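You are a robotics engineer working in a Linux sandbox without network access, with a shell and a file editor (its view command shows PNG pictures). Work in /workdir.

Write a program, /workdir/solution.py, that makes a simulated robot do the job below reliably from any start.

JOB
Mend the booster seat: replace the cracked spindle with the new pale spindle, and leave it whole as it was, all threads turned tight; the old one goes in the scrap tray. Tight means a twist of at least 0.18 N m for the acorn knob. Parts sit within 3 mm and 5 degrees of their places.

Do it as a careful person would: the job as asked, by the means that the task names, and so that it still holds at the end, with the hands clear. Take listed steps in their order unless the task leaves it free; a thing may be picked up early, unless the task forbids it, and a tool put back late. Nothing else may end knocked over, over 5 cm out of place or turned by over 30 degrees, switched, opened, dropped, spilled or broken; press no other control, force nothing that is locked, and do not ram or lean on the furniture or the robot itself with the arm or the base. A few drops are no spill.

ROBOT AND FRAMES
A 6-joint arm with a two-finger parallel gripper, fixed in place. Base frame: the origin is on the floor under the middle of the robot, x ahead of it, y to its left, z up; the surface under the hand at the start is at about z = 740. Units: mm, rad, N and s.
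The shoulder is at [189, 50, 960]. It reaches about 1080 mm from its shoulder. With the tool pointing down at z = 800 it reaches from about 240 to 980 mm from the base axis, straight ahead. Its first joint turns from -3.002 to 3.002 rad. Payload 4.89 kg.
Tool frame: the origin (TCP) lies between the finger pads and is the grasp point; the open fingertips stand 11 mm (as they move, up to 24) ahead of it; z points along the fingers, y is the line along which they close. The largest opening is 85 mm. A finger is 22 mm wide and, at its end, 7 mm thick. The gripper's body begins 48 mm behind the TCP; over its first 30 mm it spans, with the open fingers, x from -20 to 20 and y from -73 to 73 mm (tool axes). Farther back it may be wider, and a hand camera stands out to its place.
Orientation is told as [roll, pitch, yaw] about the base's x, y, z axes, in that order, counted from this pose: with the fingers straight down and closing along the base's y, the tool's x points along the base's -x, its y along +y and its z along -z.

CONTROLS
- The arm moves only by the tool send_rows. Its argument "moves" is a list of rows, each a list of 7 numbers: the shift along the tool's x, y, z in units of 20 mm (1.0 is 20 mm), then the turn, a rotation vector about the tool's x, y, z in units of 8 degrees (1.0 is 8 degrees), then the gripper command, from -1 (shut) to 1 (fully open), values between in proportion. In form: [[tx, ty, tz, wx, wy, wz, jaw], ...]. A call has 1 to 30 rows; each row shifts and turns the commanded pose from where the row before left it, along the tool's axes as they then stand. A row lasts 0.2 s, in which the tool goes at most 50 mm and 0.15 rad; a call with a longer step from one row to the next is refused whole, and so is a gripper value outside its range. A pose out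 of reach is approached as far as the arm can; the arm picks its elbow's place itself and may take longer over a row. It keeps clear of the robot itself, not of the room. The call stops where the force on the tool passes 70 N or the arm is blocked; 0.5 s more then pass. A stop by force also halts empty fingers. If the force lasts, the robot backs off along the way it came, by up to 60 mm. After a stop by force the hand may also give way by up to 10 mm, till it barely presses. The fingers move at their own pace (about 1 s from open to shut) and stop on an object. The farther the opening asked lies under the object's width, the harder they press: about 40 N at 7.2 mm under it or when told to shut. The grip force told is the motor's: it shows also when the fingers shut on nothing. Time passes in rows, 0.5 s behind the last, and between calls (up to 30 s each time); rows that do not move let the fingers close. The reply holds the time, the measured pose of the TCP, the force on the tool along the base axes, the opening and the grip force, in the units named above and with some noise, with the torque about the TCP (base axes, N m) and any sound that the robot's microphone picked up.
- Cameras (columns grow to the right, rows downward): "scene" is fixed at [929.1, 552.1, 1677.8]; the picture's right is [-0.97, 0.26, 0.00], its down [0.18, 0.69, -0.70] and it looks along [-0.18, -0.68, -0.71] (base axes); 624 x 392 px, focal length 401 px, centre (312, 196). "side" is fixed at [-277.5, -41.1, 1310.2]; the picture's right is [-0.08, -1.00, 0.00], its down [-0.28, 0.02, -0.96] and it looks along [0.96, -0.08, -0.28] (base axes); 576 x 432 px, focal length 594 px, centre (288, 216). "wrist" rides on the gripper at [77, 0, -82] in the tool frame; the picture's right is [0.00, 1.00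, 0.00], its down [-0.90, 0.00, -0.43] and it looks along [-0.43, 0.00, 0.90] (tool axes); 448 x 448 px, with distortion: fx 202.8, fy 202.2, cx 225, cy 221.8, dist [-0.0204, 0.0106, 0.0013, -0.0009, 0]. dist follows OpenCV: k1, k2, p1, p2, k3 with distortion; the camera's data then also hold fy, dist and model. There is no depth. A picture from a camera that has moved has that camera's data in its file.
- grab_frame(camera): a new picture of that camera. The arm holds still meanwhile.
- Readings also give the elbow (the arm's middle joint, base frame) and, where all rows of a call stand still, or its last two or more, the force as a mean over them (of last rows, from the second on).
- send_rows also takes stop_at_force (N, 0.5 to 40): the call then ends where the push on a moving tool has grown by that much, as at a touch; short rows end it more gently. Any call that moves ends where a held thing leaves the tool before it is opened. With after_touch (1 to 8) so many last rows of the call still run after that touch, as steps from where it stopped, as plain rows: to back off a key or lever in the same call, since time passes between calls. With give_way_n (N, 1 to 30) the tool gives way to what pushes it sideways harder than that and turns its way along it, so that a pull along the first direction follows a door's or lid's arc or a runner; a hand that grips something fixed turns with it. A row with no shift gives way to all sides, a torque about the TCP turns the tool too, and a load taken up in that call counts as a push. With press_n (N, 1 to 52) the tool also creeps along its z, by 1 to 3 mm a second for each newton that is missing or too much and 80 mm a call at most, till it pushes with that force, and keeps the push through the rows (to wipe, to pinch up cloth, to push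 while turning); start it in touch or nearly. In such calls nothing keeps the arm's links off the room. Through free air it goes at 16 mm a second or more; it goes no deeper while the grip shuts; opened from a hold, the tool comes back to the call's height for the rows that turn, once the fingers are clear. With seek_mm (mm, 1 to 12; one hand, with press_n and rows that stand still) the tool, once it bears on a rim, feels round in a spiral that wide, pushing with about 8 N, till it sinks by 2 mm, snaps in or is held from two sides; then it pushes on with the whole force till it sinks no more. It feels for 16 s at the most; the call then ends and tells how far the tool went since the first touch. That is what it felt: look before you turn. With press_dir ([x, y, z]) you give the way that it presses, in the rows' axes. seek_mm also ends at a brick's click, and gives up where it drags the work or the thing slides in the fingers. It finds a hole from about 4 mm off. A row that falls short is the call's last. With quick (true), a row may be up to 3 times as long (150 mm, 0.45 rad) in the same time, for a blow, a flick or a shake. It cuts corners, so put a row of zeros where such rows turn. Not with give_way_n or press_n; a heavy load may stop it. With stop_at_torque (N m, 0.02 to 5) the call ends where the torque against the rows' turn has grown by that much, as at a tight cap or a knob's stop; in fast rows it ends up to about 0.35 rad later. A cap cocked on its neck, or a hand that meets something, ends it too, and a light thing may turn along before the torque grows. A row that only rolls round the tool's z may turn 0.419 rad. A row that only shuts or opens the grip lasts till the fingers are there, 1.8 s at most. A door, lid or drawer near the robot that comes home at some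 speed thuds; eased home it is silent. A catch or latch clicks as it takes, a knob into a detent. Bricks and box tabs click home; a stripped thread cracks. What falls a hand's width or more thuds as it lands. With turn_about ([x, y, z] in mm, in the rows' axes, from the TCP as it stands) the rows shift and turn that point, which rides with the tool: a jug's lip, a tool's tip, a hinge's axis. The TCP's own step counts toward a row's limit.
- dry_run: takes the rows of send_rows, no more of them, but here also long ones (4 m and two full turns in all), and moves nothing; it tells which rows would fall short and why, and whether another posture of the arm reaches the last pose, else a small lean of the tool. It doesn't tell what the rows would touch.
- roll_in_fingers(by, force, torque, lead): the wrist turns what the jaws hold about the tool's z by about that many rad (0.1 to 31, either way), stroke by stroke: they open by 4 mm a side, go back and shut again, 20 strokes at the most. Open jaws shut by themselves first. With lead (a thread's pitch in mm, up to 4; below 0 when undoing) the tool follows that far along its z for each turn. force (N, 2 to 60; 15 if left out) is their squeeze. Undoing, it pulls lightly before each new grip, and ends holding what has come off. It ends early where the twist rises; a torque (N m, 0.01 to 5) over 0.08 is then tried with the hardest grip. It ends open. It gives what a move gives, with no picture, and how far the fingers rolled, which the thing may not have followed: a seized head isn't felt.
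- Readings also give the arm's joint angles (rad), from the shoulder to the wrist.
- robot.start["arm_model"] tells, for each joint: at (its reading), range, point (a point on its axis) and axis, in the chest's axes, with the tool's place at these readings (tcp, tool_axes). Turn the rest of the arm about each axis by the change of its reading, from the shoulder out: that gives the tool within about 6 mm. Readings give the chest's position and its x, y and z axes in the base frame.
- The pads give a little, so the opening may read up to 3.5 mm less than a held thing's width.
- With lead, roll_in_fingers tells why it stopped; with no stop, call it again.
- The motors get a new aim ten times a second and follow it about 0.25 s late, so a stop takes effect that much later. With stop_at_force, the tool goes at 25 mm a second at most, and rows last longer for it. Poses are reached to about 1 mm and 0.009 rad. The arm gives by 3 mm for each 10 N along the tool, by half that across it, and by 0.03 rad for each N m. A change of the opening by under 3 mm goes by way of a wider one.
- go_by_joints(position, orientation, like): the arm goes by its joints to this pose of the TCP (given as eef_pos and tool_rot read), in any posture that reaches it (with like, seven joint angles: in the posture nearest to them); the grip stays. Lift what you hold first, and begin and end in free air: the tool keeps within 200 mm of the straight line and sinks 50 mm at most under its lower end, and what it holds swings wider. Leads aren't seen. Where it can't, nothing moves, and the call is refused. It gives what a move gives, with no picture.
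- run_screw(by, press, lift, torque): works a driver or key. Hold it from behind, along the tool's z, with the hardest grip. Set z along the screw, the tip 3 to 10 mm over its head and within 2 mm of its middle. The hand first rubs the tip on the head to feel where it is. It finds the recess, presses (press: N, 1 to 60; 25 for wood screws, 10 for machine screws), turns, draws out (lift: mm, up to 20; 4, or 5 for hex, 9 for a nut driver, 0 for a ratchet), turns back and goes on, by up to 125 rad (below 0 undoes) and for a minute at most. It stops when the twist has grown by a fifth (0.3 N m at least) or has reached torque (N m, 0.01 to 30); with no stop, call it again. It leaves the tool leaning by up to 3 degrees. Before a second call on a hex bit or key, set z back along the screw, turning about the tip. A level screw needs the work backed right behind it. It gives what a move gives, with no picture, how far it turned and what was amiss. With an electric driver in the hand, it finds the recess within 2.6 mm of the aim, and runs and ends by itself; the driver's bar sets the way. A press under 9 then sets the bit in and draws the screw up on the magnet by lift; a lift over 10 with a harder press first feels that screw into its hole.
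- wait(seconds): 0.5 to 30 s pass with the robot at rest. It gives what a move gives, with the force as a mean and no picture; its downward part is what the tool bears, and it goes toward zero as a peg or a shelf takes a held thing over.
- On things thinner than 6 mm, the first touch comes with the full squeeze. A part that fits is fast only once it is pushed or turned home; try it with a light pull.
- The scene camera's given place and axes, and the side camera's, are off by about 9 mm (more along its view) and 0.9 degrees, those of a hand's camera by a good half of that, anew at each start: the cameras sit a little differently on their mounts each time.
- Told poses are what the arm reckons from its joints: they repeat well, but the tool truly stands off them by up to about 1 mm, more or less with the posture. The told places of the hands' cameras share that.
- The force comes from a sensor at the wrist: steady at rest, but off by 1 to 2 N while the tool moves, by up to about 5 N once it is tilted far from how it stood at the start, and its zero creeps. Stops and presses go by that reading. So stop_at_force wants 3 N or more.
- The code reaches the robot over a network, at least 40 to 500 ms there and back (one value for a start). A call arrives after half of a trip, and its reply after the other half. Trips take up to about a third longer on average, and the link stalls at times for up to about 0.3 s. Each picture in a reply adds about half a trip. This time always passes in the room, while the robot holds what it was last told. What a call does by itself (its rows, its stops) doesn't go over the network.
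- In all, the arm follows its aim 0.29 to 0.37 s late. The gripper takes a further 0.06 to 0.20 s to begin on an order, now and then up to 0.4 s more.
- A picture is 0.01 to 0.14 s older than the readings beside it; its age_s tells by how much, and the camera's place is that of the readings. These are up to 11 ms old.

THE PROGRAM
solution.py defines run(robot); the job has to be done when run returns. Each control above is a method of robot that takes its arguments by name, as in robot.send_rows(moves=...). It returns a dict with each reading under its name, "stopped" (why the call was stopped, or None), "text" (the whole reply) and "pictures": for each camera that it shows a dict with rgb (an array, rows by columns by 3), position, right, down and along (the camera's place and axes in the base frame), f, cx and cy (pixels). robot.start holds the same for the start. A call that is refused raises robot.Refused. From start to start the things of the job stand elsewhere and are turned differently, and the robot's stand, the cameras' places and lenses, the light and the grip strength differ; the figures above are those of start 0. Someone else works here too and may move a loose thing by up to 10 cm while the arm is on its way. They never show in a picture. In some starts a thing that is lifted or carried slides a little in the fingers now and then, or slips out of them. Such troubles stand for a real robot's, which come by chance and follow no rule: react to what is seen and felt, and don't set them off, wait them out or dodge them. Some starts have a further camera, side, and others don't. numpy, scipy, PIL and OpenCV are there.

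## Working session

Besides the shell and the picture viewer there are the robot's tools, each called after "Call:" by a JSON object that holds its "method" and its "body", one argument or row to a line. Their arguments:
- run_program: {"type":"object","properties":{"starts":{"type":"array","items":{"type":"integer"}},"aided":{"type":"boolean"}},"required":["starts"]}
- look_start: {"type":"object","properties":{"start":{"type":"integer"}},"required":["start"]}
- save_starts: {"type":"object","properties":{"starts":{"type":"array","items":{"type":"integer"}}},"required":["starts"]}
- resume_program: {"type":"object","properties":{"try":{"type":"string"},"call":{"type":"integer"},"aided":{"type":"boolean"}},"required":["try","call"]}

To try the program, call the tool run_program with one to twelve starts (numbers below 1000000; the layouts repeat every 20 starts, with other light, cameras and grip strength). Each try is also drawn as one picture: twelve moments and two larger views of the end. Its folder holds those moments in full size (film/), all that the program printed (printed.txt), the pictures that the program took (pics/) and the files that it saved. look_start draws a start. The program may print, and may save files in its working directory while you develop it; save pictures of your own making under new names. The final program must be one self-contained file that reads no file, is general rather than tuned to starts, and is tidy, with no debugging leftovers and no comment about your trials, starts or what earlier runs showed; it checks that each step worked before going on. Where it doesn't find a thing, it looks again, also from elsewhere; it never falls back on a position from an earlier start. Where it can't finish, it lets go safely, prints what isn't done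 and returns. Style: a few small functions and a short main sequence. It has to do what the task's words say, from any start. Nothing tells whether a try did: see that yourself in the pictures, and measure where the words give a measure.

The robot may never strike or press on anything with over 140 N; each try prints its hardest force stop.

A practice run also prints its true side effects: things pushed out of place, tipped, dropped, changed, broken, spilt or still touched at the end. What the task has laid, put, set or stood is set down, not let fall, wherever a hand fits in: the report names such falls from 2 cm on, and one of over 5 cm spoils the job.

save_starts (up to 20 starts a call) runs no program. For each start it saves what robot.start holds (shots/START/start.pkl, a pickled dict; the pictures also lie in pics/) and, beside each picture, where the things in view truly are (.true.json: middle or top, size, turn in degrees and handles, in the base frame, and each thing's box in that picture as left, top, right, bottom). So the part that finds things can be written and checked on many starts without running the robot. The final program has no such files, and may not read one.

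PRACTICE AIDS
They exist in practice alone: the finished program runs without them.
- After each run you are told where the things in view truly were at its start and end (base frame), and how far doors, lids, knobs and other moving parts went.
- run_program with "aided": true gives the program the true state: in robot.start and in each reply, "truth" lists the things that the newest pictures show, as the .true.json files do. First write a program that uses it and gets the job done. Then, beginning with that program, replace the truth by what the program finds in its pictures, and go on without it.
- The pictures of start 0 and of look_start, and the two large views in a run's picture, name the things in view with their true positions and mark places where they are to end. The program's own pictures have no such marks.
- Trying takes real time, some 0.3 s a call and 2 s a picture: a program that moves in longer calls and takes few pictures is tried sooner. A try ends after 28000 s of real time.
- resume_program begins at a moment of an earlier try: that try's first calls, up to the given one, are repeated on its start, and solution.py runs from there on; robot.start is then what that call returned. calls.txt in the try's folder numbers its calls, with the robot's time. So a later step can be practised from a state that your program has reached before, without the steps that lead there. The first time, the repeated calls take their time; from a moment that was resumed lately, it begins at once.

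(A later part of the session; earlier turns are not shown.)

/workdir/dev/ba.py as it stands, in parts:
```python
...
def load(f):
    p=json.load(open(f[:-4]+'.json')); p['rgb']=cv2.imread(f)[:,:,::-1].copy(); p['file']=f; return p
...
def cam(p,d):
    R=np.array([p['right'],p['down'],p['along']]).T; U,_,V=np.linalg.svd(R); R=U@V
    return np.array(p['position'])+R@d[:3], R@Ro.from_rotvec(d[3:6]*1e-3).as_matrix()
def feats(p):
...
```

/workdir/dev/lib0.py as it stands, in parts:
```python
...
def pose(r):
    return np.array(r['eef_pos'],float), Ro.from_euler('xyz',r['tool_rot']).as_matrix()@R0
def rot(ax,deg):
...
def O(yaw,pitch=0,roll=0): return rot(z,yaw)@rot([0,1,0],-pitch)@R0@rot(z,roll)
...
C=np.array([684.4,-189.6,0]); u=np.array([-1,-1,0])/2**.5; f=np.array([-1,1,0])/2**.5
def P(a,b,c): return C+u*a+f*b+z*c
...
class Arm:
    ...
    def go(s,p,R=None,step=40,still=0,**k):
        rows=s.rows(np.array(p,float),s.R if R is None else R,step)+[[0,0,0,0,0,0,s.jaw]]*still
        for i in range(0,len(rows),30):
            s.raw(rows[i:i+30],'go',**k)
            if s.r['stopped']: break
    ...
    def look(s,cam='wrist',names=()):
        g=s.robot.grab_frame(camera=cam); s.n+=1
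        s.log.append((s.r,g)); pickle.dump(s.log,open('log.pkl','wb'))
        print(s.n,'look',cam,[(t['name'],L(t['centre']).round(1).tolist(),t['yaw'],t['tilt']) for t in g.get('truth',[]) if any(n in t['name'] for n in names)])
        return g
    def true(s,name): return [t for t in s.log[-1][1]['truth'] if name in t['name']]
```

View /workdir/v/m.png

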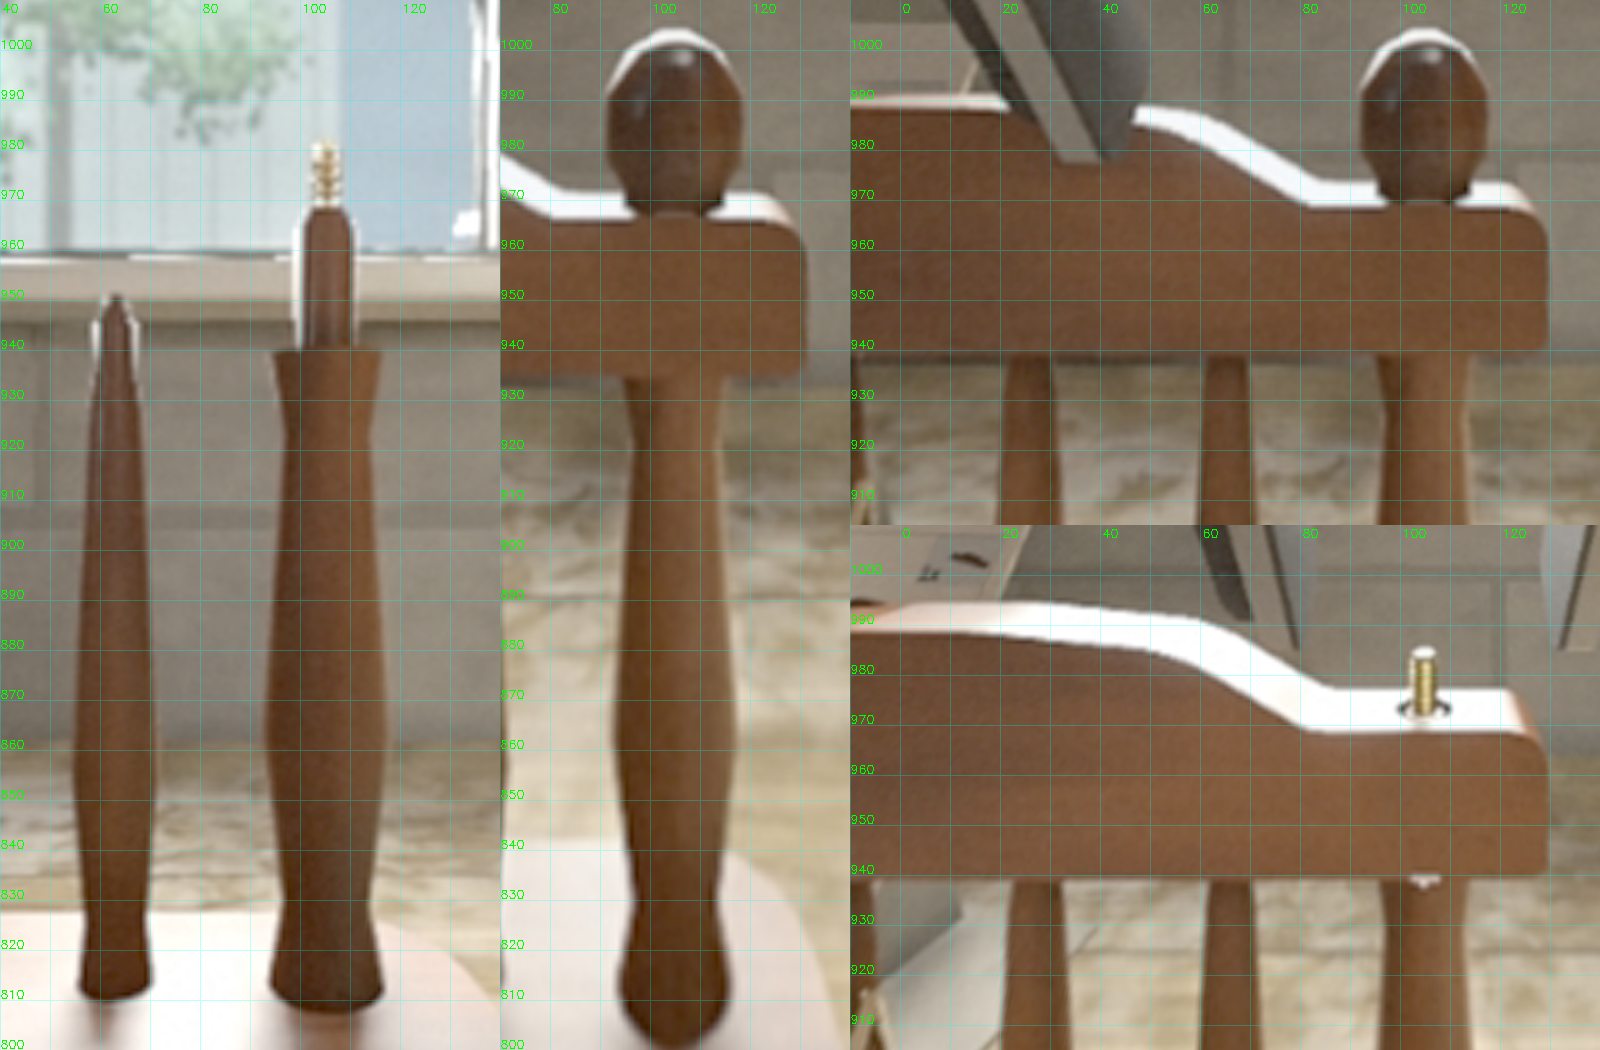

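View /workdir/v/m2.png

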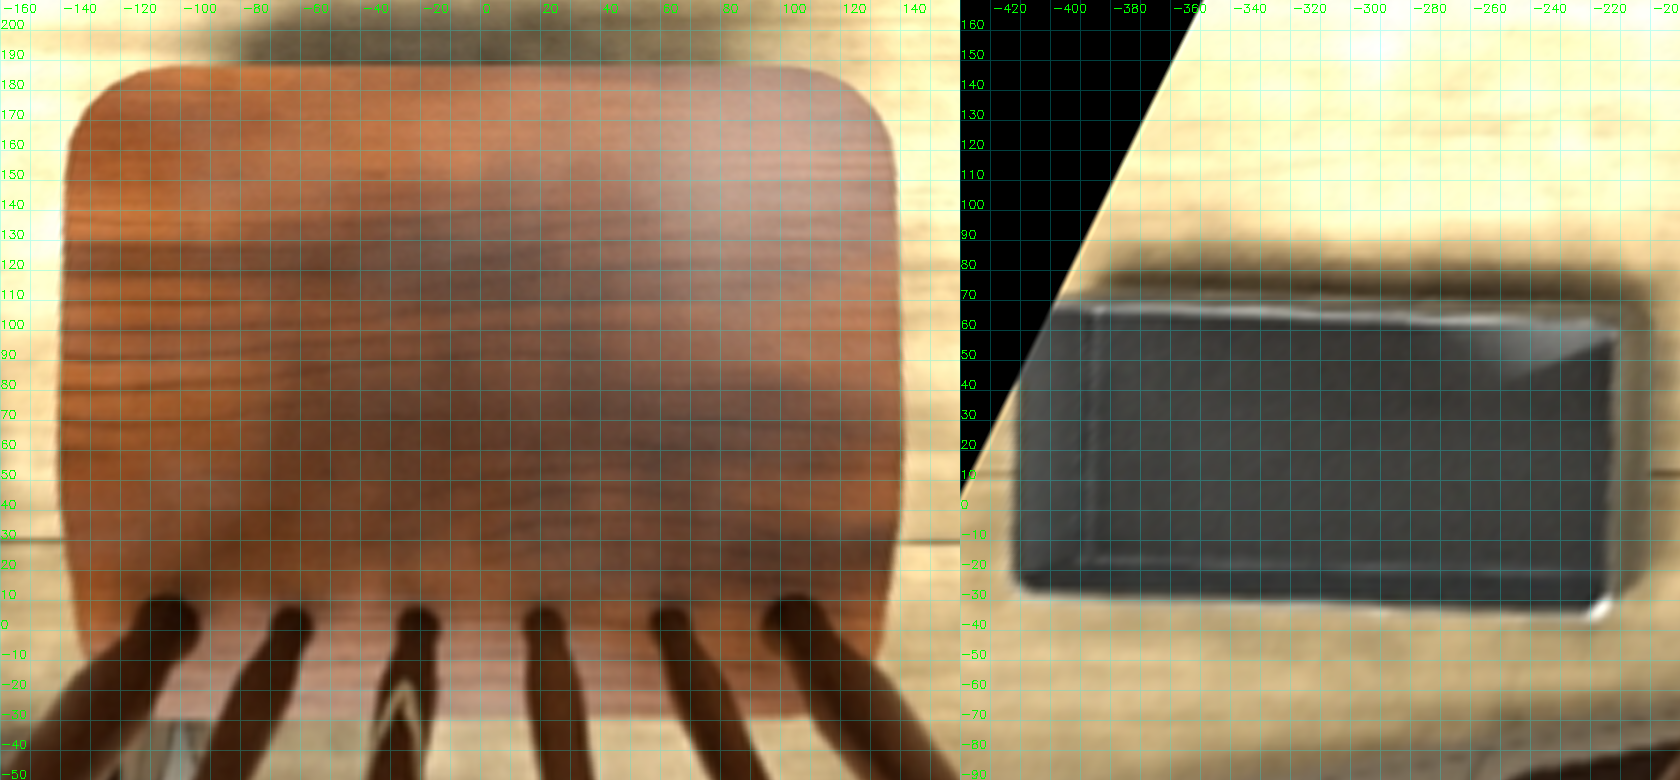

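```bash
cd /workdir; cat > solution.py <<'E'
import sys; sys.path.insert(0,'/workdir/dev')
import lib0, json
from lib0 import *
def run(robot):
    a=Arm(robot); a.quiet=True
    t=[t for t in robot.start['truth'] if t['name']=='comb rail'][0]
    lib0.C[:2]=t['centre'][:2]
    views=[(P(0,120,1100),O(-45)),(P(-30,10,1060),O(-135)),(P(0,70,990),O(-45,40)),(P(30,10,1060),O(45)),(P(60,-30,1060),O(100)),
           (P(290,0,1060),O(45)),(P(290,-20,1000),O(-45)),(P(330,0,1000),O(-135))]
    for p,R in views:
        a.go(p,R,still=1); a.look()
    print(robot.start['truth'][0])
E
```

```text
(no output)
```

Call:
{"method": "run_program", "body": {
  "starts": [0,1,2,3,4,5,6,7,8,9],
  "aided": true
}}

```text
start 0: the program ran to its end; ended at 28 s after 16 calls; force stops 0; side effects: none; picture: runs/012_start0/film.png
truly, at the start (base frame, mm): dark spindle middle [729.0, -145.0, 875.0], turned -135.0 degrees; pale spindle middle [541.0, -445.0, 825.0], turned -127.0 degrees; dark spindle middle [670.0, -204.0, 875.0], turned -135.0 degrees; dark spindle middle [640.0, -234.0, 875.0], turned -135.0 degrees; comb rail middle [684.0, -190.0, 964.0], turned -135.0 degrees; acorn knob middle [759.0, -115.0, 986.0], turned -135.0 degrees; acorn knob middle [610.0, -264.0, 986.0], turned -135.0 degrees; cracked spindle middle [699.0, -175.0, 875.0], turned -135.0 degrees; scrap top [891.0, 42.0, 744.0], turned -133.0 degrees
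truly, at the end (base frame, mm): dark spindle middle [729.0, -145.0, 875.0], turned -135.0 degrees; pale spindle middle [541.0, -445.0, 825.0], turned -127.0 degrees; dark spindle middle [670.0, -204.0, 875.0], turned -135.0 degrees; dark spindle middle [640.0, -234.0, 875.0], turned -135.0 degrees; comb rail middle [684.0, -190.0, 964.0], turned -135.0 degrees; acorn knob middle [759.0, -115.0, 986.0], turned -135.0 degrees; acorn knob middle [610.0, -264.0, 986.0], turned -135.0 degrees; cracked spindle middle [699.0, -175.0, 875.0], turned -135.0 degrees; scrap top [891.0, 42.0, 744.0], turned -133.0 degrees; spindle stand middle [541.0, -445.0, 752.0], turned -127.0 degrees; booster seat middle [629.0, -134.0, 860.0], turned -135.0 degrees
2 look wrist []
4 look wrist []
6 look wrist []
8 look wrist []
10 look wrist []
12 look wrist []
14 look wrist []
16 look wrist []
{'name': 'dark spindle', 'centre': [729.0, -145.0, 875.0], 'size': [18.0, 18.0, 151.0], 'yaw': -135.0, 'tilt': 0, 'foot_top_z': [800.0, 951.0]}

start 1: the program ran to its end; ended at 26 s after 16 calls; force stops 0; side effects: none; picture: runs/012_start1/film.png
truly, at the start (base frame, mm): dark spindle middle [694.0, -180.0, 875.0], turned -135.0 degrees; pale spindle middle [396.0, -358.0, 825.0], turned -102.0 degrees; dark spindle middle [634.0, -240.0, 875.0], turned -135.0 degrees; dark spindle middle [605.0, -269.0, 875.0], turned -135.0 degrees; comb rail middle [649.0, -225.0, 964.0], turned -135.0 degrees; acorn knob middle [723.0, -151.0, 986.0], turned -135.0 degrees; acorn knob middle [575.0, -299.0, 986.0], turned -135.0 degrees; cracked spindle middle [664.0, -210.0, 875.0], turned -135.0 degrees; scrap top [856.0, 7.0, 744.0], turned -133.0 degrees
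truly, at the end (base frame, mm): dark spindle middle [694.0, -180.0, 875.0], turned -135.0 degrees; pale spindle middle [396.0, -358.0, 825.0], turned -102.0 degrees; dark spindle middle [634.0, -240.0, 875.0], turned -135.0 degrees; dark spindle middle [605.0, -269.0, 875.0], turned -135.0 degrees; comb rail middle [649.0, -225.0, 964.0], turned -135.0 degrees; acorn knob middle [723.0, -151.0, 986.0], turned -135.0 degrees; acorn knob middle [575.0, -299.0, 986.0], turned -135.0 degrees; cracked spindle middle [664.0, -210.0, 875.0], turned -135.0 degrees; scrap top [856.0, 7.0, 744.0], turned -133.0 degrees; spindle stand middle [396.0, -358.0, 752.0], turned -102.0 degrees; booster seat middle [593.0, -169.0, 860.0], turned -135.0 degrees
2 look wrist []
4 look wrist []
6 look wrist []
8 look wrist []
10 look wrist []
12 look wrist []
14 look wrist []
16 look wrist []
{'name': 'dark spindle', 'centre': [694.0, -180.0, 875.0], 'size': [18.0, 18.0, 151.0], 'yaw': -135.0, 'tilt': 0, 'foot_top_z': [800.0, 951.0]}

start 2: the program ran to its end; ended at 30 s after 16 calls; force stops 0; side effects: none; picture: runs/012_start2/film.png
truly, at the start (base frame, mm): dark spindle middle [800.0, -216.0, 875.0], turned -135.0 degrees; pale spindle middle [591.0, -393.0, 825.0], turned -123.0 degrees; dark spindle middle [740.0, -275.0, 875.0], turned -135.0 degrees; dark spindle middle [711.0, -305.0, 875.0], turned -135.0 degrees; comb rail middle [755.0, -260.0, 964.0], turned -135.0 degrees; acorn knob middle [829.0, -186.0, 986.0], turned -135.0 degrees; acorn knob middle [681.0, -334.0, 986.0], turned -135.0 degrees; cracked spindle middle [770.0, -245.0, 875.0], turned -135.0 degrees; scrap top [962.0, -28.0, 744.0], turned -133.0 degrees
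truly, at the end (base frame, mm): dark spindle middle [800.0, -216.0, 875.0], turned -135.0 degrees; pale spindle middle [591.0, -393.0, 825.0], turned -123.0 degrees; dark spindle middle [740.0, -275.0, 875.0], turned -135.0 degrees; dark spindle middle [711.0, -305.0, 875.0], turned -135.0 degrees; comb rail middle [755.0, -260.0, 964.0], turned -135.0 degrees; acorn knob middle [829.0, -186.0, 986.0], turned -135.0 degrees; acorn knob middle [681.0, -334.0, 986.0], turned -135.0 degrees; cracked spindle middle [770.0, -245.0, 875.0], turned -135.0 degrees; scrap top [962.0, -28.0, 744.0], turned -133.0 degrees; spindle stand middle [591.0, -393.0, 752.0], turned -123.0 degrees; booster seat middle [699.0, -204.0, 860.0], turned -135.0 degrees
2 look wrist []
4 look wrist []
6 look wrist []
8 look wrist []
10 look wrist []
12 look wrist []
14 look wrist []
16 look wrist []
{'name': 'dark spindle', 'centre': [800.0, -216.0, 875.0], 'size': [18.0, 18.0, 151.0], 'yaw': -135.0, 'tilt': 0, 'foot_top_z': [800.0, 951.0]}

start 3: the program ran to its end; ended at 29 s after 16 calls; force stops 0; side effects: none; picture: runs/012_start3/film.png
truly, at the start (base frame, mm): dark spindle middle [694.0, -251.0, 875.0], turned -135.0 degrees; pale spindle middle [451.0, -464.0, 825.0], turned -120.0 degrees; dark spindle middle [634.0, -310.0, 875.0], turned -135.0 degrees; dark spindle middle [605.0, -340.0, 875.0], turned -135.0 degrees; comb rail middle [649.0, -296.0, 964.0], turned -135.0 degrees; acorn knob middle [723.0, -221.0, 986.0], turned -135.0 degrees; acorn knob middle [575.0, -370.0, 986.0], turned -135.0 degrees; cracked spindle middle [664.0, -281.0, 875.0], turned -135.0 degrees; scrap top [856.0, -64.0, 744.0], turned -133.0 degrees
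truly, at the end (base frame, mm): dark spindle middle [694.0, -251.0, 875.0], turned -135.0 degrees; pale spindle middle [451.0, -464.0, 825.0], turned -120.0 degrees; dark spindle middle [634.0, -310.0, 875.0], turned -135.0 degrees; dark spindle middle [605.0, -340.0, 875.0], turned -135.0 degrees; comb rail middle [649.0, -296.0, 964.0], turned -135.0 degrees; acorn knob middle [723.0, -221.0, 986.0], turned -135.0 degrees; acorn knob middle [575.0, -370.0, 986.0], turned -135.0 degrees; cracked spindle middle [664.0, -281.0, 875.0], turned -135.0 degrees; scrap top [856.0, -64.0, 744.0], turned -133.0 degrees; spindle stand middle [451.0, -464.0, 752.0], turned -120.0 degrees; booster seat middle [593.0, -240.0, 860.0], turned -135.0 degrees
2 look wrist []
4 look wrist []
6 look wrist []
8 look wrist []
10 look wrist []
12 look wrist []
14 look wrist []
16 look wrist []
{'name': 'dark spindle', 'centre': [694.0, -251.0, 875.0], 'size': [18.0, 18.0, 151.0], 'yaw': -135.0, 'tilt': 0, 'foot_top_z': [800.0, 951.0]}

start 4: the program ran to its end; ended at 27 s after 16 calls; force stops 0; side effects: none; picture: runs/012_start4/film.png
truly, at the start (base frame, mm): dark spindle middle [729.0, -145.0, 875.0], turned -135.0 degrees; pale spindle middle [503.0, -442.0, 825.0], turned -137.0 degrees; dark spindle middle [670.0, -204.0, 875.0], turned -135.0 degrees; dark spindle middle [640.0, -234.0, 875.0], turned -135.0 degrees; comb rail middle [684.0, -190.0, 964.0], turned -135.0 degrees; acorn knob middle [759.0, -115.0, 986.0], turned -135.0 degrees; acorn knob middle [610.0, -264.0, 986.0], turned -135.0 degrees; cracked spindle middle [699.0, -175.0, 875.0], turned -135.0 degrees; scrap top [891.0, 42.0, 744.0], turned -133.0 degrees
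truly, at the end (base frame, mm): dark spindle middle [729.0, -145.0, 875.0], turned -135.0 degrees; pale spindle middle [503.0, -442.0, 825.0], turned -137.0 degrees; dark spindle middle [670.0, -204.0, 875.0], turned -135.0 degrees; dark spindle middle [640.0, -234.0, 875.0], turned -135.0 degrees; comb rail middle [684.0, -190.0, 964.0], turned -135.0 degrees; acorn knob middle [759.0, -115.0, 986.0], turned -135.0 degrees; acorn knob middle [610.0, -264.0, 986.0], turned -135.0 degrees; cracked spindle middle [699.0, -175.0, 875.0], turned -135.0 degrees; scrap top [891.0, 42.0, 744.0], turned -133.0 degrees; spindle stand middle [503.0, -442.0, 752.0], turned -137.0 degrees; booster seat middle [629.0, -134.0, 860.0], turned -135.0 degrees
2 look wrist []
4 look wrist []
6 look wrist []
8 look wrist []
10 look wrist []
12 look wrist []
14 look wrist []
16 look wrist []
{'name': 'dark spindle', 'centre': [729.0, -145.0, 875.0], 'size': [18.0, 18.0, 151.0], 'yaw': -135.0, 'tilt': 0, 'foot_top_z': [800.0, 951.0]}

start 5: the program ran to its end; ended at 26 s after 16 calls; force stops 0; side effects: none; picture: runs/012_start5/film.png
truly, at the start (base frame, mm): dark spindle middle [800.0, -216.0, 875.0], turned -135.0 degrees; pale spindle middle [583.0, -485.0, 825.0], turned -127.0 degrees; dark spindle middle [740.0, -275.0, 875.0], turned -135.0 degrees; dark spindle middle [711.0, -305.0, 875.0], turned -135.0 degrees; comb rail middle [755.0, -260.0, 964.0], turned -135.0 degrees; acorn knob middle [829.0, -186.0, 986.0], turned -135.0 degrees; acorn knob middle [681.0, -334.0, 986.0], turned -135.0 degrees; cracked spindle middle [770.0, -245.0, 875.0], turned -135.0 degrees; scrap top [962.0, -28.0, 744.0], turned -133.0 degrees
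truly, at the end (base frame, mm): dark spindle middle [800.0, -216.0, 875.0], turned -135.0 degrees; pale spindle middle [583.0, -485.0, 825.0], turned -127.0 degrees; dark spindle middle [740.0, -275.0, 875.0], turned -135.0 degrees; dark spindle middle [711.0, -305.0, 875.0], turned -135.0 degrees; comb rail middle [755.0, -260.0, 964.0], turned -135.0 degrees; acorn knob middle [829.0, -186.0, 986.0], turned -135.0 degrees; acorn knob middle [681.0, -334.0, 986.0], turned -135.0 degrees; cracked spindle middle [770.0, -245.0, 875.0], turned -135.0 degrees; scrap top [962.0, -28.0, 744.0], turned -133.0 degrees; spindle stand middle [583.0, -485.0, 752.0], turned -127.0 degrees; booster seat middle [699.0, -204.0, 860.0], turned -135.0 degrees
2 look wrist []
4 look wrist []
6 look wrist []
8 look wrist []
10 look wrist []
12 look wrist []
14 look wrist []
16 look wrist []
{'name': 'dark spindle', 'centre': [800.0, -216.0, 875.0], 'size': [18.0, 18.0, 151.0], 'yaw': -135.0, 'tilt': 0, 'foot_top_z': [800.0, 951.0]}

start 6: the program ran to its end; ended at 28 s after 16 calls; force stops 0; side effects: none; picture: runs/012_start6/film.png
truly, at the start (base frame, mm): dark spindle middle [623.0, -180.0, 875.0], turned -135.0 degrees; pale spindle middle [457.0, -397.0, 825.0], turned -162.0 degrees; dark spindle middle [564.0, -240.0, 875.0], turned -135.0 degrees; dark spindle middle [534.0, -269.0, 875.0], turned -135.0 degrees; comb rail middle [578.0, -225.0, 964.0], turned -135.0 degrees; acorn knob middle [653.0, -150.0, 986.0], turned -135.0 degrees; acorn knob middle [504.0, -299.0, 986.0], turned -135.0 degrees; cracked spindle middle [593.0, -210.0, 875.0], turned -135.0 degrees; scrap top [785.0, 7.0, 744.0], turned -133.0 degrees
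truly, at the end (base frame, mm): dark spindle middle [623.0, -180.0, 875.0], turned -135.0 degrees; pale spindle middle [457.0, -397.0, 825.0], turned -162.0 degrees; dark spindle middle [564.0, -240.0, 875.0], turned -135.0 degrees; dark spindle middle [534.0, -269.0, 875.0], turned -135.0 degrees; comb rail middle [578.0, -225.0, 964.0], turned -135.0 degrees; acorn knob middle [653.0, -150.0, 986.0], turned -135.0 degrees; acorn knob middle [504.0, -299.0, 986.0], turned -135.0 degrees; cracked spindle middle [593.0, -210.0, 875.0], turned -135.0 degrees; scrap top [785.0, 7.0, 744.0], turned -133.0 degrees; spindle stand middle [457.0, -397.0, 752.0], turned -162.0 degrees; booster seat middle [523.0, -169.0, 860.0], turned -135.0 degrees
2 look wrist []
4 look wrist []
6 look wrist []
8 look wrist []
10 look wrist []
12 look wrist []
14 look wrist []
16 look wrist []
{'name': 'dark spindle', 'centre': [623.0, -180.0, 875.0], 'size': [18.0, 18.0, 151.0], 'yaw': -135.0, 'tilt': 0, 'foot_top_z': [800.0, 951.0]}

start 7: the program ran to its end; ended at 25 s after 16 calls; force stops 0; side effects: none; picture: runs/012_start7/film.png
truly, at the start (base frame, mm): dark spindle middle [729.0, -286.0, 875.0], turned -135.0 degrees; pale spindle middle [660.0, -505.0, 825.0], turned -155.0 degrees; dark spindle middle [670.0, -346.0, 875.0], turned -135.0 degrees; dark spindle middle [640.0, -375.0, 875.0], turned -135.0 degrees; comb rail middle [685.0, -331.0, 964.0], turned -135.0 degrees; acorn knob middle [759.0, -257.0, 986.0], turned -135.0 degrees; acorn knob middle [610.0, -405.0, 986.0], turned -135.0 degrees; cracked spindle middle [699.0, -316.0, 875.0], turned -135.0 degrees; scrap top [891.0, -99.0, 744.0], turned -133.0 degrees; booster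 seat middle [629.0, -275.0, 860.0], turned -135.0 degrees
truly, at the end (base frame, mm): dark spindle middle [729.0, -286.0, 875.0], turned -135.0 degrees; pale spindle middle [660.0, -505.0, 825.0], turned -155.0 degrees; dark spindle middle [670.0, -346.0, 875.0], turned -135.0 degrees; dark spindle middle [640.0, -375.0, 875.0], turned -135.0 degrees; comb rail middle [685.0, -331.0, 964.0], turned -135.0 degrees; acorn knob middle [759.0, -257.0, 986.0], turned -135.0 degrees; acorn knob middle [610.0, -405.0, 986.0], turned -135.0 degrees; cracked spindle middle [699.0, -316.0, 875.0], turned -135.0 degrees; scrap top [891.0, -99.0, 744.0], turned -133.0 degrees; spindle stand middle [660.0, -505.0, 752.0], turned -155.0 degrees; booster seat middle [629.0, -275.0, 860.0], turned -135.0 degrees
2 look wrist []
4 look wrist []
6 look wrist []
8 look wrist []
10 look wrist []
12 look wrist []
14 look wrist []
16 look wrist []
{'name': 'dark spindle', 'centre': [729.0, -286.0, 875.0], 'size': [18.0, 18.0, 151.0], 'yaw': -135.0, 'tilt': 0, 'foot_top_z': [800.0, 951.0]}

start 8: the program ran to its end; ended at 28 s after 16 calls; force stops 0; side effects: none; picture: runs/012_start8/film.png
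truly, at the start (base frame, mm): dark spindle middle [658.0, -216.0, 875.0], turned -135.0 degrees; pale spindle middle [462.0, -399.0, 825.0], turned -149.0 degrees; dark spindle middle [599.0, -275.0, 875.0], turned -135.0 degrees; dark spindle middle [569.0, -305.0, 875.0], turned -135.0 degrees; comb rail middle [614.0, -260.0, 964.0], turned -135.0 degrees; acorn knob middle [688.0, -186.0, 986.0], turned -135.0 degrees; acorn knob middle [540.0, -334.0, 986.0], turned -135.0 degrees; cracked spindle middle [629.0, -245.0, 875.0], turned -135.0 degrees; scrap top [820.0, -28.0, 744.0], turned -133.0 degrees; booster seat middle [558.0, -204.0, 860.0], turned -135.0 degrees; spindle stand middle [462.0, -399.0, 752.0], turned -149.0 degrees
truly, at the end (base frame, mm): dark spindle middle [658.0, -216.0, 875.0], turned -135.0 degrees; pale spindle middle [462.0, -399.0, 825.0], turned -149.0 degrees; dark spindle middle [599.0, -275.0, 875.0], turned -135.0 degrees; dark spindle middle [569.0, -305.0, 875.0], turned -135.0 degrees; comb rail middle [614.0, -260.0, 964.0], turned -135.0 degrees; acorn knob middle [688.0, -186.0, 986.0], turned -135.0 degrees; acorn knob middle [540.0, -334.0, 986.0], turned -135.0 degrees; cracked spindle middle [629.0, -245.0, 875.0], turned -135.0 degrees; scrap top [820.0, -28.0, 744.0], turned -133.0 degrees; spindle stand middle [462.0, -399.0, 752.0], turned -149.0 degrees; booster seat middle [558.0, -204.0, 860.0], turned -135.0 degrees
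2 look wrist []
4 look wrist []
6 look wrist []
8 look wrist []
10 look wrist []
12 look wrist []
14 look wrist []
16 look wrist []
{'name': 'dark spindle', 'centre': [658.0, -216.0, 875.0], 'size': [18.0, 18.0, 151.0], 'yaw': -135.0, 'tilt': 0, 'foot_top_z': [800.0, 951.0]}

start 9: the program ran to its end; ended at 25 s after 16 calls; force stops 0; side effects: none; picture: runs/012_start9/film.png
truly, at the start (base frame, mm): dark spindle middle [764.0, -180.0, 875.0], turned -135.0 degrees; pale spindle middle [590.0, -486.0, 825.0], turned -168.0 degrees; dark spindle middle [705.0, -240.0, 875.0], turned -135.0 degrees; dark spindle middle [675.0, -269.0, 875.0], turned -135.0 degrees; comb rail middle [720.0, -225.0, 964.0], turned -135.0 degrees; acorn knob middle [794.0, -150.0, 986.0], turned -135.0 degrees; acorn knob middle [646.0, -299.0, 986.0], turned -135.0 degrees; cracked spindle middle [735.0, -210.0, 875.0], turned -135.0 degrees; scrap top [926.0, 7.0, 744.0], turned -133.0 degrees
truly, at the end (base frame, mm): dark spindle middle [764.0, -180.0, 875.0], turned -135.0 degrees; pale spindle middle [590.0, -486.0, 825.0], turned -168.0 degrees; dark spindle middle [705.0, -240.0, 875.0], turned -135.0 degrees; dark spindle middle [675.0, -269.0, 875.0], turned -135.0 degrees; comb rail middle [720.0, -225.0, 964.0], turned -135.0 degrees; acorn knob middle [794.0, -150.0, 986.0], turned -135.0 degrees; acorn knob middle [646.0, -299.0, 986.0], turned -135.0 degrees; cracked spindle middle [735.0, -210.0, 875.0], turned -135.0 degrees; scrap top [926.0, 7.0, 744.0], turned -133.0 degrees; spindle stand middle [590.0, -486.0, 752.0], turned -168.0 degrees; booster seat middle [664.0, -169.0, 860.0], turned -135.0 degrees
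2 look wrist []
4 look wrist []
6 look wrist []
8 look wrist []
10 look wrist []
12 look wrist []
14 look wrist []
16 look wrist []
{'name': 'dark spindle', 'centre': [764.0, -180.0, 875.0], 'size': [18.0, 18.0, 151.0], 'yaw': -135.0, 'tilt': 0, 'foot_top_z': [800.0, 951.0]}
```

```bash
cd /workdir; ls runs
```

```text
002_start0
003_start0
004_start0
005_start0
006_start0
007_start0
008_start0
009_start0
010_start0
011_start0
012_start0
012_start1
012_start2
012_start3
012_start4
012_start5
012_start6
012_start7
012_start8
012_start9
```

```bash
cd /workdir; cat > dev/vision.py <<'E'
import cv2
import numpy as np
from scipy.ndimage import gaussian_filter1d, map_coordinates
from scipy.spatial.transform import Rotation

TABLE = 740.0
SEAT_TOP = 74.0
RAIL_BOTTOM = 199.0
RAIL_END_HEIGHT = 30.0
POSTS = (105.0, -105.0)
SOCKETS = (-63.0, -21.0, 21.0, 63.0)
SOCKET_FLOOR = 60.0
STAND_FLOOR = 10.0


# ---------------------------------------------------------------- poses

def shift(x=0.0, y=0.0, z=0.0):
    pose = np.eye(4)
    pose[:3, 3] = x, y, z
    return pose


def turn(x=0.0, y=0.0, z=0.0):
    """Pose turned by a rotation vector given in degrees."""
    pose = np.eye(4)
    pose[:3, :3] = Rotation.from_rotvec([x, y, z], degrees=True).as_matrix()
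    return pose


def nudge(six):
    return shift(*six[:3]) @ turn(*six[3:])


def apply(pose, points):
    return np.asarray(points, float) @ pose[:3, :3].T + pose[:3, 3]


inv = np.linalg.inv


# ---------------------------------------------------------------- shapes
# A solid is a stack of rings (rings x points x 3); a shape is a list of solids.

def capped(rings):
    rings = np.asarray(rings, float)
    lids = [np.broadcast_to(ring.mean(0), ring.shape)[None] for ring in (rings[0], rings[-1])]
    return np.concatenate([lids[0], rings, lids[1]])


def lathe(profile, sides=20):
    angle = np.arange(sides) * 2 * np.pi / sides
    return capped([np.c_[r * np.cos(angle), r * np.sin(angle), np.full(sides, z)] for z, r in profile])


def prism(outline, low, high):
    return capped([np.c_[outline, np.full(len(outline), z)] for z in (low, high)])


def mirrored(half):
    return half + [(-x, y) for x, y in reversed(half)]


def slab(length, width, low, high):
    return prism(mirrored([(length / 2, -width / 2), (length / 2, width / 2)]), low, high)


def moved(pose, shape):
    return [apply(pose, solid) for solid in shape]


SEAT_HALF = [(100, -188), (113, -186), (125, -179), (134, -168), (138, -150), (140.5, -90), (141, -60),
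             (139.5, -35), (137, -10), (134, 10), (126, 23), (110, 30)]
POST = [(74, 12), (88, 9), (126, 12.7), (182, 8.8), (199, 11), (199, 6), (224, 6), (227.5, 4), (227.5, 3), (241, 3)]
SPINDLE_P = [(0, 3.5), (2, 5), (14, 5), (14, 7.5), (26, 6.5), (56, 9), (139, 4.7), (146, 4.5), (151, 1.5)]
KNOB_P = [(0, 9), (3, 10.5), (11, 13.5), (18, 14), (25, 12), (32, 7), (35, 2)]
RAIL_HALF = [(130, 0), (130, 22), (128, 27), (122, 30), (82, 30), (58, 43), (50, 46), (20, 49.5)]

def shapes():
    global SEAT, SPINDLE, KNOB, RAIL, STAND, TRAY
    SEAT = [prism(mirrored(SEAT_HALF), 50, SEAT_TOP)] + [apply(shift(x), lathe(POST)) for x in POSTS]
    SPINDLE = [lathe(SPINDLE_P)]
    KNOB = [lathe(KNOB_P)]
    RAIL = [apply(turn(x=90), prism(mirrored(RAIL_HALF), -11, 11))] + \
           [apply(shift(x), lathe([(29.9, 6.4), (30.1, 6.4)])) for x in POSTS]
    STAND = [slab(70, 70, 0, 24)]
    TRAY = [slab(200, 100, 0, 24)]
shapes()


def chair_shape(sockets=SOCKETS, rail=True, knobs=POSTS):
    shape = list(SEAT)
    for x in sockets:
        shape += moved(shift(x, 0, SOCKET_FLOOR), SPINDLE)
    if rail:
        shape += moved(shift(z=RAIL_BOTTOM), RAIL)
    for x in knobs:
        shape += moved(shift(x, 0, RAIL_BOTTOM + RAIL_END_HEIGHT), KNOB)
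    return shape


def fingertip(width):
    """How far the fingertips stand ahead of the TCP at this opening."""
    return np.interp(width, [0, 30, 60, 85], [24, 23, 18.5, 11])


def hand_shape(width):
    """A slightly generous hull of the gripper, in the tool frame."""
    y, z = width / 2, fingertip(width)
    pad = [(y - 1, z + 2), (y - 1, z - 40), (y + 10, z - 40), (y + 10, z + 2)]
    links = [(y - 1, z - 37), (5, -75), (5, -100), (75, -100), (y * .4 + 62, -55), (y + 20, z - 37)]
    finger = [apply(turn(x=120 / 3 ** .5, y=120 / 3 ** .5, z=120 / 3 ** .5), prism(outline, -half, half))
              for outline, half in ((pad, 12), (links, 18))]
    return finger + moved(turn(z=180), finger) + [slab(44, 80, -120, -46), lathe([(-120, 40), (-75, 40)], 8)]


def corners(solid):
    """The four corners of each face between two rings."""
    following = np.roll(solid, -1, 1)
    return solid[:-1], following[:-1], following[1:], solid[1:]


def hidden(points, eye, shape):
    """Which points lie behind a face of the shape, seen from the eye."""
    covered = np.zeros(len(points), bool)
    for solid in shape:
        a, b, c, d = (corner.reshape(-1, 3) - eye for corner in corners(solid))
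        triangles = np.concatenate([np.stack([a, b, c], 2), np.stack([a, c, d], 2)])
        triangles = triangles[np.linalg.det(triangles) < -1e-3]
        weights = inv(triangles) @ (points - eye).T
        covered |= ((weights.min(1) > 0) & (weights.sum(1) > 1)).any(0)
    return covered


def outline(shape, eye, spacing):
    """Points and tangents along the silhouettes and sharp edges that face the eye."""
    starts, ends = [], []
    for solid in shape:
        a, b, c, d = corners(solid)
        normal = np.cross(c - a, d - b)
        normal /= np.linalg.norm(normal, axis=2, keepdims=True) + 1e-9
        front = (normal * (eye - a)).sum(2) > 0
        lengthwise = front != np.roll(front, 1, 1)
        sharp = (normal[1:] * normal[:-1]).sum(2) < 0.3
        around = (front[1:] != front[:-1]) | (front[1:] & sharp)
        starts += [a[lengthwise], a[1:][around]]
        ends += [d[lengthwise], b[1:][around]]
    start = np.concatenate(starts)
    edge = np.concatenate(ends) - start
    length = np.linalg.norm(edge, axis=1)
    run = np.cumsum(length / np.linalg.norm(start + edge / 2 - eye, axis=1))
    marks = np.arange(spacing / 2, run[-1], spacing)
    k = np.searchsorted(run, marks)
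    part = 1 - (run[k] - marks) / np.diff(run, prepend=0)[k]
    return start[k] + edge[k] * part[:, None], edge[k] / length[k, None]


# ---------------------------------------------------------------- pictures

class View:
    """An undistorted picture with its camera's pose; mount corrects the told pose of the hand camera."""

    def __init__(self, picture, mount=None, hand=()):
        self.focal = np.array([picture["f"], picture.get("fy", picture["f"])])
        self.centre = np.array([picture["cx"], picture["cy"]])
        rgb = np.asarray(picture["rgb"], np.float32)
        self.size = np.array(rgb.shape[1::-1])
        lens = np.array([[self.focal[0], 0, self.centre[0]], [0, self.focal[1], self.centre[1]], [0, 0, 1]])
        maps = cv2.initUndistortRectifyMap(lens, np.array(picture.get("dist", [0] * 5), float), None, lens,
                                           tuple(self.size), cv2.CV_32FC1)
        self.rgb = cv2.remap(rgb, *maps, cv2.INTER_CUBIC, borderMode=cv2.BORDER_REPLICATE).clip(0, 255)
        self.told = shift(*picture["position"])
        self.told[:3, :3] = Rotation.from_matrix(np.c_[picture["right"], picture["down"], picture["along"]]).as_matrix()
        self.mount = np.zeros(6) if mount is None else mount
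        self.hand = list(hand)

    @property
    def pose(self):
        return self.told @ nudge(self.mount)

    def project(self, points, pose=None):
        local = apply(inv(self.pose if pose is None else pose), points)
        return local[..., :2] / np.maximum(local[..., 2:], 1) * self.focal + self.centre

    def contains(self, pixels, margin=4):
        return ((pixels > margin) & (pixels < self.size - 1 - margin)).all(-1)

    def colours(self, pixels):
        return np.stack([map_coordinates(self.rgb[..., k], [pixels[..., 1], pixels[..., 0]], order=1, mode="nearest")
                         for k in range(3)], -1)


def visible_outline(view, shape, others=()):
    """Outline points of a shape (base frame) that the view shows, with their normals in the picture."""
    eye = view.pose[:3, 3]
    points, tangents = outline(shape, eye, 3.0 / view.focal[0])
    keep = view.contains(view.project(points), 6)
    points, tangents = points[keep], tangents[keep]
    ray = (points - eye) / np.linalg.norm(points - eye, axis=1, keepdims=True)
    side = np.cross(tangents, ray)
    side /= np.linalg.norm(side, axis=1, keepdims=True) + 1e-9
    keep = ~hidden(points - 0.7 * ray, eye, shape)
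    for sign in (-2, 2):
        keep &= ~hidden(points + sign * side - 3 * ray, eye, view.hand + list(others))
    along = view.project(points + 0.1 * tangents) - view.project(points)
    normals = along[:, ::-1] * [1, -1] / (np.linalg.norm(along, axis=1, keepdims=True) + 1e-9)
    return points[keep], normals[keep]


def edge_offsets(view, pixels, normals, reach):
    """Distance along each normal to the most likely colour edge, and that edge's contrast."""
    steps = np.arange(-reach - 2, reach + 2.1, 0.5)
    line = pixels[:, None] + steps[:, None] * normals[:, None]
    across = normals[:, None, ::-1] * [1, -1]
    colour = sum(view.colours(line + k * across) for k in (-1, 0, 1)) / 3
    slope = gaussian_filter1d(colour, 1.2, axis=1, order=1) * 2
    chroma = slope - colour * ((slope * colour).sum(2) / ((colour ** 2).sum(2) + 30))[..., None]
    contrast = np.sqrt((slope ** 2).sum(2) + 8 * (chroma ** 2).sum(2))
    peak = (contrast > np.roll(contrast, 1, 1)) & (contrast >= np.roll(contrast, -1, 1)) & (abs(steps) <= reach)
    best = (peak * np.sqrt(contrast) * np.exp(-(steps / reach) ** 2)).argmax(1).clip(1, len(steps) - 2)
    rows = np.arange(len(best))
    before, top, after = (contrast[rows, best + k] for k in (-1, 0, 1))
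    fine = (0.25 * (after - before) / np.maximum(2 * top - before - after, 1e-6)).clip(-0.5, 0.5)
    return steps[best] + fine, top * peak[rows, best]


def fit(shape, pose, views, slack, reaches=(6, 4, 2.5, 2), others=(), mount_slack=(0,) * 6):
    """Fit the shape's outline to the edges in the views.

    slack is the expected error of each pose parameter (mm, degrees; 0 holds it), mount_slack that of the hand
    camera's mount, which is then refined in place. Returns the pose and the share of the outline that was found.
    """
    slack = np.r_[slack, mount_slack].astype(float)
    free = np.flatnonzero(slack)
    state = np.r_[np.zeros(6), views[0].mount]
    prior = np.r_[np.zeros(6), np.zeros(6)]

    def pixels(view, points, at):
        return view.project(apply(pose @ nudge(at[:6]), points), view.told @ nudge(at[6:]))

    for reach in reaches:
        now = pose @ nudge(state[:6])
        seen = [visible_outline(view, moved(now, shape), others) for view in views]
        seen = [(view, apply(inv(now), points), normals) for view, (points, normals) in zip(views, seen) if len(points)]
        if sum(len(points) for _, points, _ in seen) < 20:
            return pose, 0.0

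        def along_normals(at):
            return np.concatenate([(pixels(view, points, at) * normals).sum(1) for view, points, normals in seen])

        jacobian = np.stack([along_normals(state + 0.01 * np.eye(12)[k]) - along_normals(state) for k in free], 1) * 100
        for _ in range(2):
            offset, contrast = np.concatenate(
                [edge_offsets(view, pixels(view, points, state), normals, reach) for view, points, normals in seen], 1)
            step = np.zeros(len(free))
            for _ in range(8):
                miss = offset - jacobian @ step
                weight = contrast ** 2 / (contrast ** 2 + 100) / (1 + (4 * miss / reach) ** 2) / 2
                step = np.linalg.solve(jacobian.T * weight @ jacobian + np.diag(slack[free] ** -2),
                                       jacobian.T * weight @ offset - (state - prior)[free] / slack[free] ** 2)
            state[free] += step
        views[0].mount[:] = state[6:]
    fit.last = miss, contrast
    return pose @ nudge(state[:6]), float(np.mean((abs(miss) < 0.8) & (contrast > 4)))
E
cat > dev/tools.py <<'E'
import pickle,json,glob,sys,time
import numpy as np,cv2
from scipy.spatial.transform import Rotation
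np.set_printoptions(precision=2,suppress=True,linewidth=180)
import vision as V
from vision import *
def tool(r):
    T=shift(*r['eef_pos']); T[:3,:3]=Rotation.from_euler('xyz',r['tool_rot']).as_matrix()@np.diag([-1.,1,-1]); return T
def loadviews(run,mount):
    log=pickle.load(open(f'/workdir/runs/{run}/log.pkl','rb'))
    return [View(g['pictures']['wrist'],mount,moved(tool(r),hand_shape(r['width']))) for r,g in log if 'wrist' in g['pictures']],[g.get('truth') for r,g in log if 'wrist' in g['pictures']]
def tpose(t,base=True):
    return shift(t['centre'][0],t['centre'][1],t['foot_top_z'][0])@turn(z=t['yaw'])
def truth(n): return {t['name']:t for t in json.load(open(f'/workdir/shots/{n%20}/pics/000_scene.true.json'))['things']}
def chair_true(n):
    T=json.load(open(f'/workdir/shots/{n%20}/pics/000_scene.true.json'))['things']
    c=np.mean([t['centre'][:2] for t in T if t['name'] in('dark spindle','cracked spindle','comb rail','acorn knob')],0)
    return shift(*c,740)@turn(z=-135)
def six(T): return np.r_[T[:3,3],Rotation.from_matrix(T[:3,:3]).as_rotvec(degrees=True)]
def draw(view,shape,s=2,others=(),hand=True,gam=1):
    im=cv2.resize((255*(view.rgb[:,:,::-1]/255)**gam).astype(np.uint8),None,fx=s,fy=s,interpolation=cv2.INTER_CUBIC)
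    def dot(p,c): cv2.circle(im,tuple(np.round(((p+.5)*s-.5)*8).astype(int)),7,c,-1,cv2.LINE_AA,3)
    if hand and view.hand:
        p,_=outline(view.hand,view.pose[:3,3],.015)
        for q in view.project(p[~hidden(p+(view.pose[:3,3]-p)*.01,view.pose[:3,3],view.hand)]):
            if abs(q).max()<2000: dot(q,(255,0,255))
    if len(shape):
        p,n=visible_outline(view,shape,others)
        if len(p):
            px=view.project(p); o,c=edge_offsets(view,px,n,2)
            for q,oo,cc in zip(px,o,c): dot(q,(0,255,0) if abs(oo)<.8 and cc>4 else (255,128,0))
    return im
def sheet(ims,cols,name='m'):
    ims=list(ims)
    while len(ims)%cols: ims.append(np.zeros_like(ims[0]))
    cv2.imwrite(f'/workdir/v/{name}.png',np.vstack([np.hstack(ims[r:r+cols]) for r in range(0,len(ims),cols)]))
E
cd dev; cat > t1.py <<'E'
from tools import *
for n in range(10):
    m=np.zeros(6); vs,_=loadviews(f'012_start{n}',m); T0=chair_true(n); t=time.time()
    T=T0; ms=(5,5,8,.7,.7,.7)
    T,q=fit(chair_shape(),T,vs[:1],(20,20,0,0,0,5),(10,6,3),mount_slack=ms)
    T,q=fit(chair_shape(),T,vs[:5],(20,20,2,0,0,5),(10,6,4,2.5,2),mount_slack=ms)
    print(n,six(inv(T0)@T),m,round(q,2),np.median(abs(fit.last[0])).round(2),round(time.time()-t,1))
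    if n==0: sheet([draw(v,moved(T,chair_shape())) for v in vs[:4]],2)
E
python3 t1.py
```

```text
0 [-0.05 -0.15 -0.27  0.    0.    0.03] [ 0.4   2.25 -2.49 -0.5   0.32  0.04] 0.81 0.38 1.0
1 [-0.43 -0.41 -0.34  0.    0.   -0.08] [ 3.52  0.82 -0.01  0.41 -0.03 -0.02] 0.83 0.36 0.9
2 [-0.2   0.32 -0.64  0.    0.    0.04] [ 1.85 -0.1  -3.05 -0.33 -0.06  0.02] 0.85 0.33 0.9
3 [-0.42  0.55  0.36  0.    0.   -0.11] [ 1.18 -3.42  0.94 -0.13  0.27 -0.02] 0.7 0.49 1.0
4 [-0.42  0.27  0.89  0.    0.    0.21] [ 0.44  1.86 -5.19  0.01  0.94 -0.62] 0.76 0.43 0.9
5 [ 0.33 -0.15  0.08  0.    0.   -0.04] [-0.72  6.34 11.56 -0.07 -0.46 -0.2 ] 0.83 0.37 0.9
6 [-0.61 -0.12 -0.08  0.    0.    0.1 ] [-3.22  0.62 -0.31 -0.03 -0.19  0.34] 0.85 0.32 1.0
7 [-0.04 -0.68 -0.67  0.    0.    0.02] [-1.4  -6.74 -7.43  0.19  0.09  0.27] 0.82 0.37 0.9
8 [ 0.24 -0.21  0.64  0.    0.    0.  ] [ 2.19 -0.31 -0.9  -0.69 -0.47 -0.13] 0.67 0.53 0.9
9 [-0.4   0.2  -0.1   0.    0.   -0.01] [ -0.58   4.09 -12.65   0.04  -0.43  -0.01] 0.81 0.43 0.9
```

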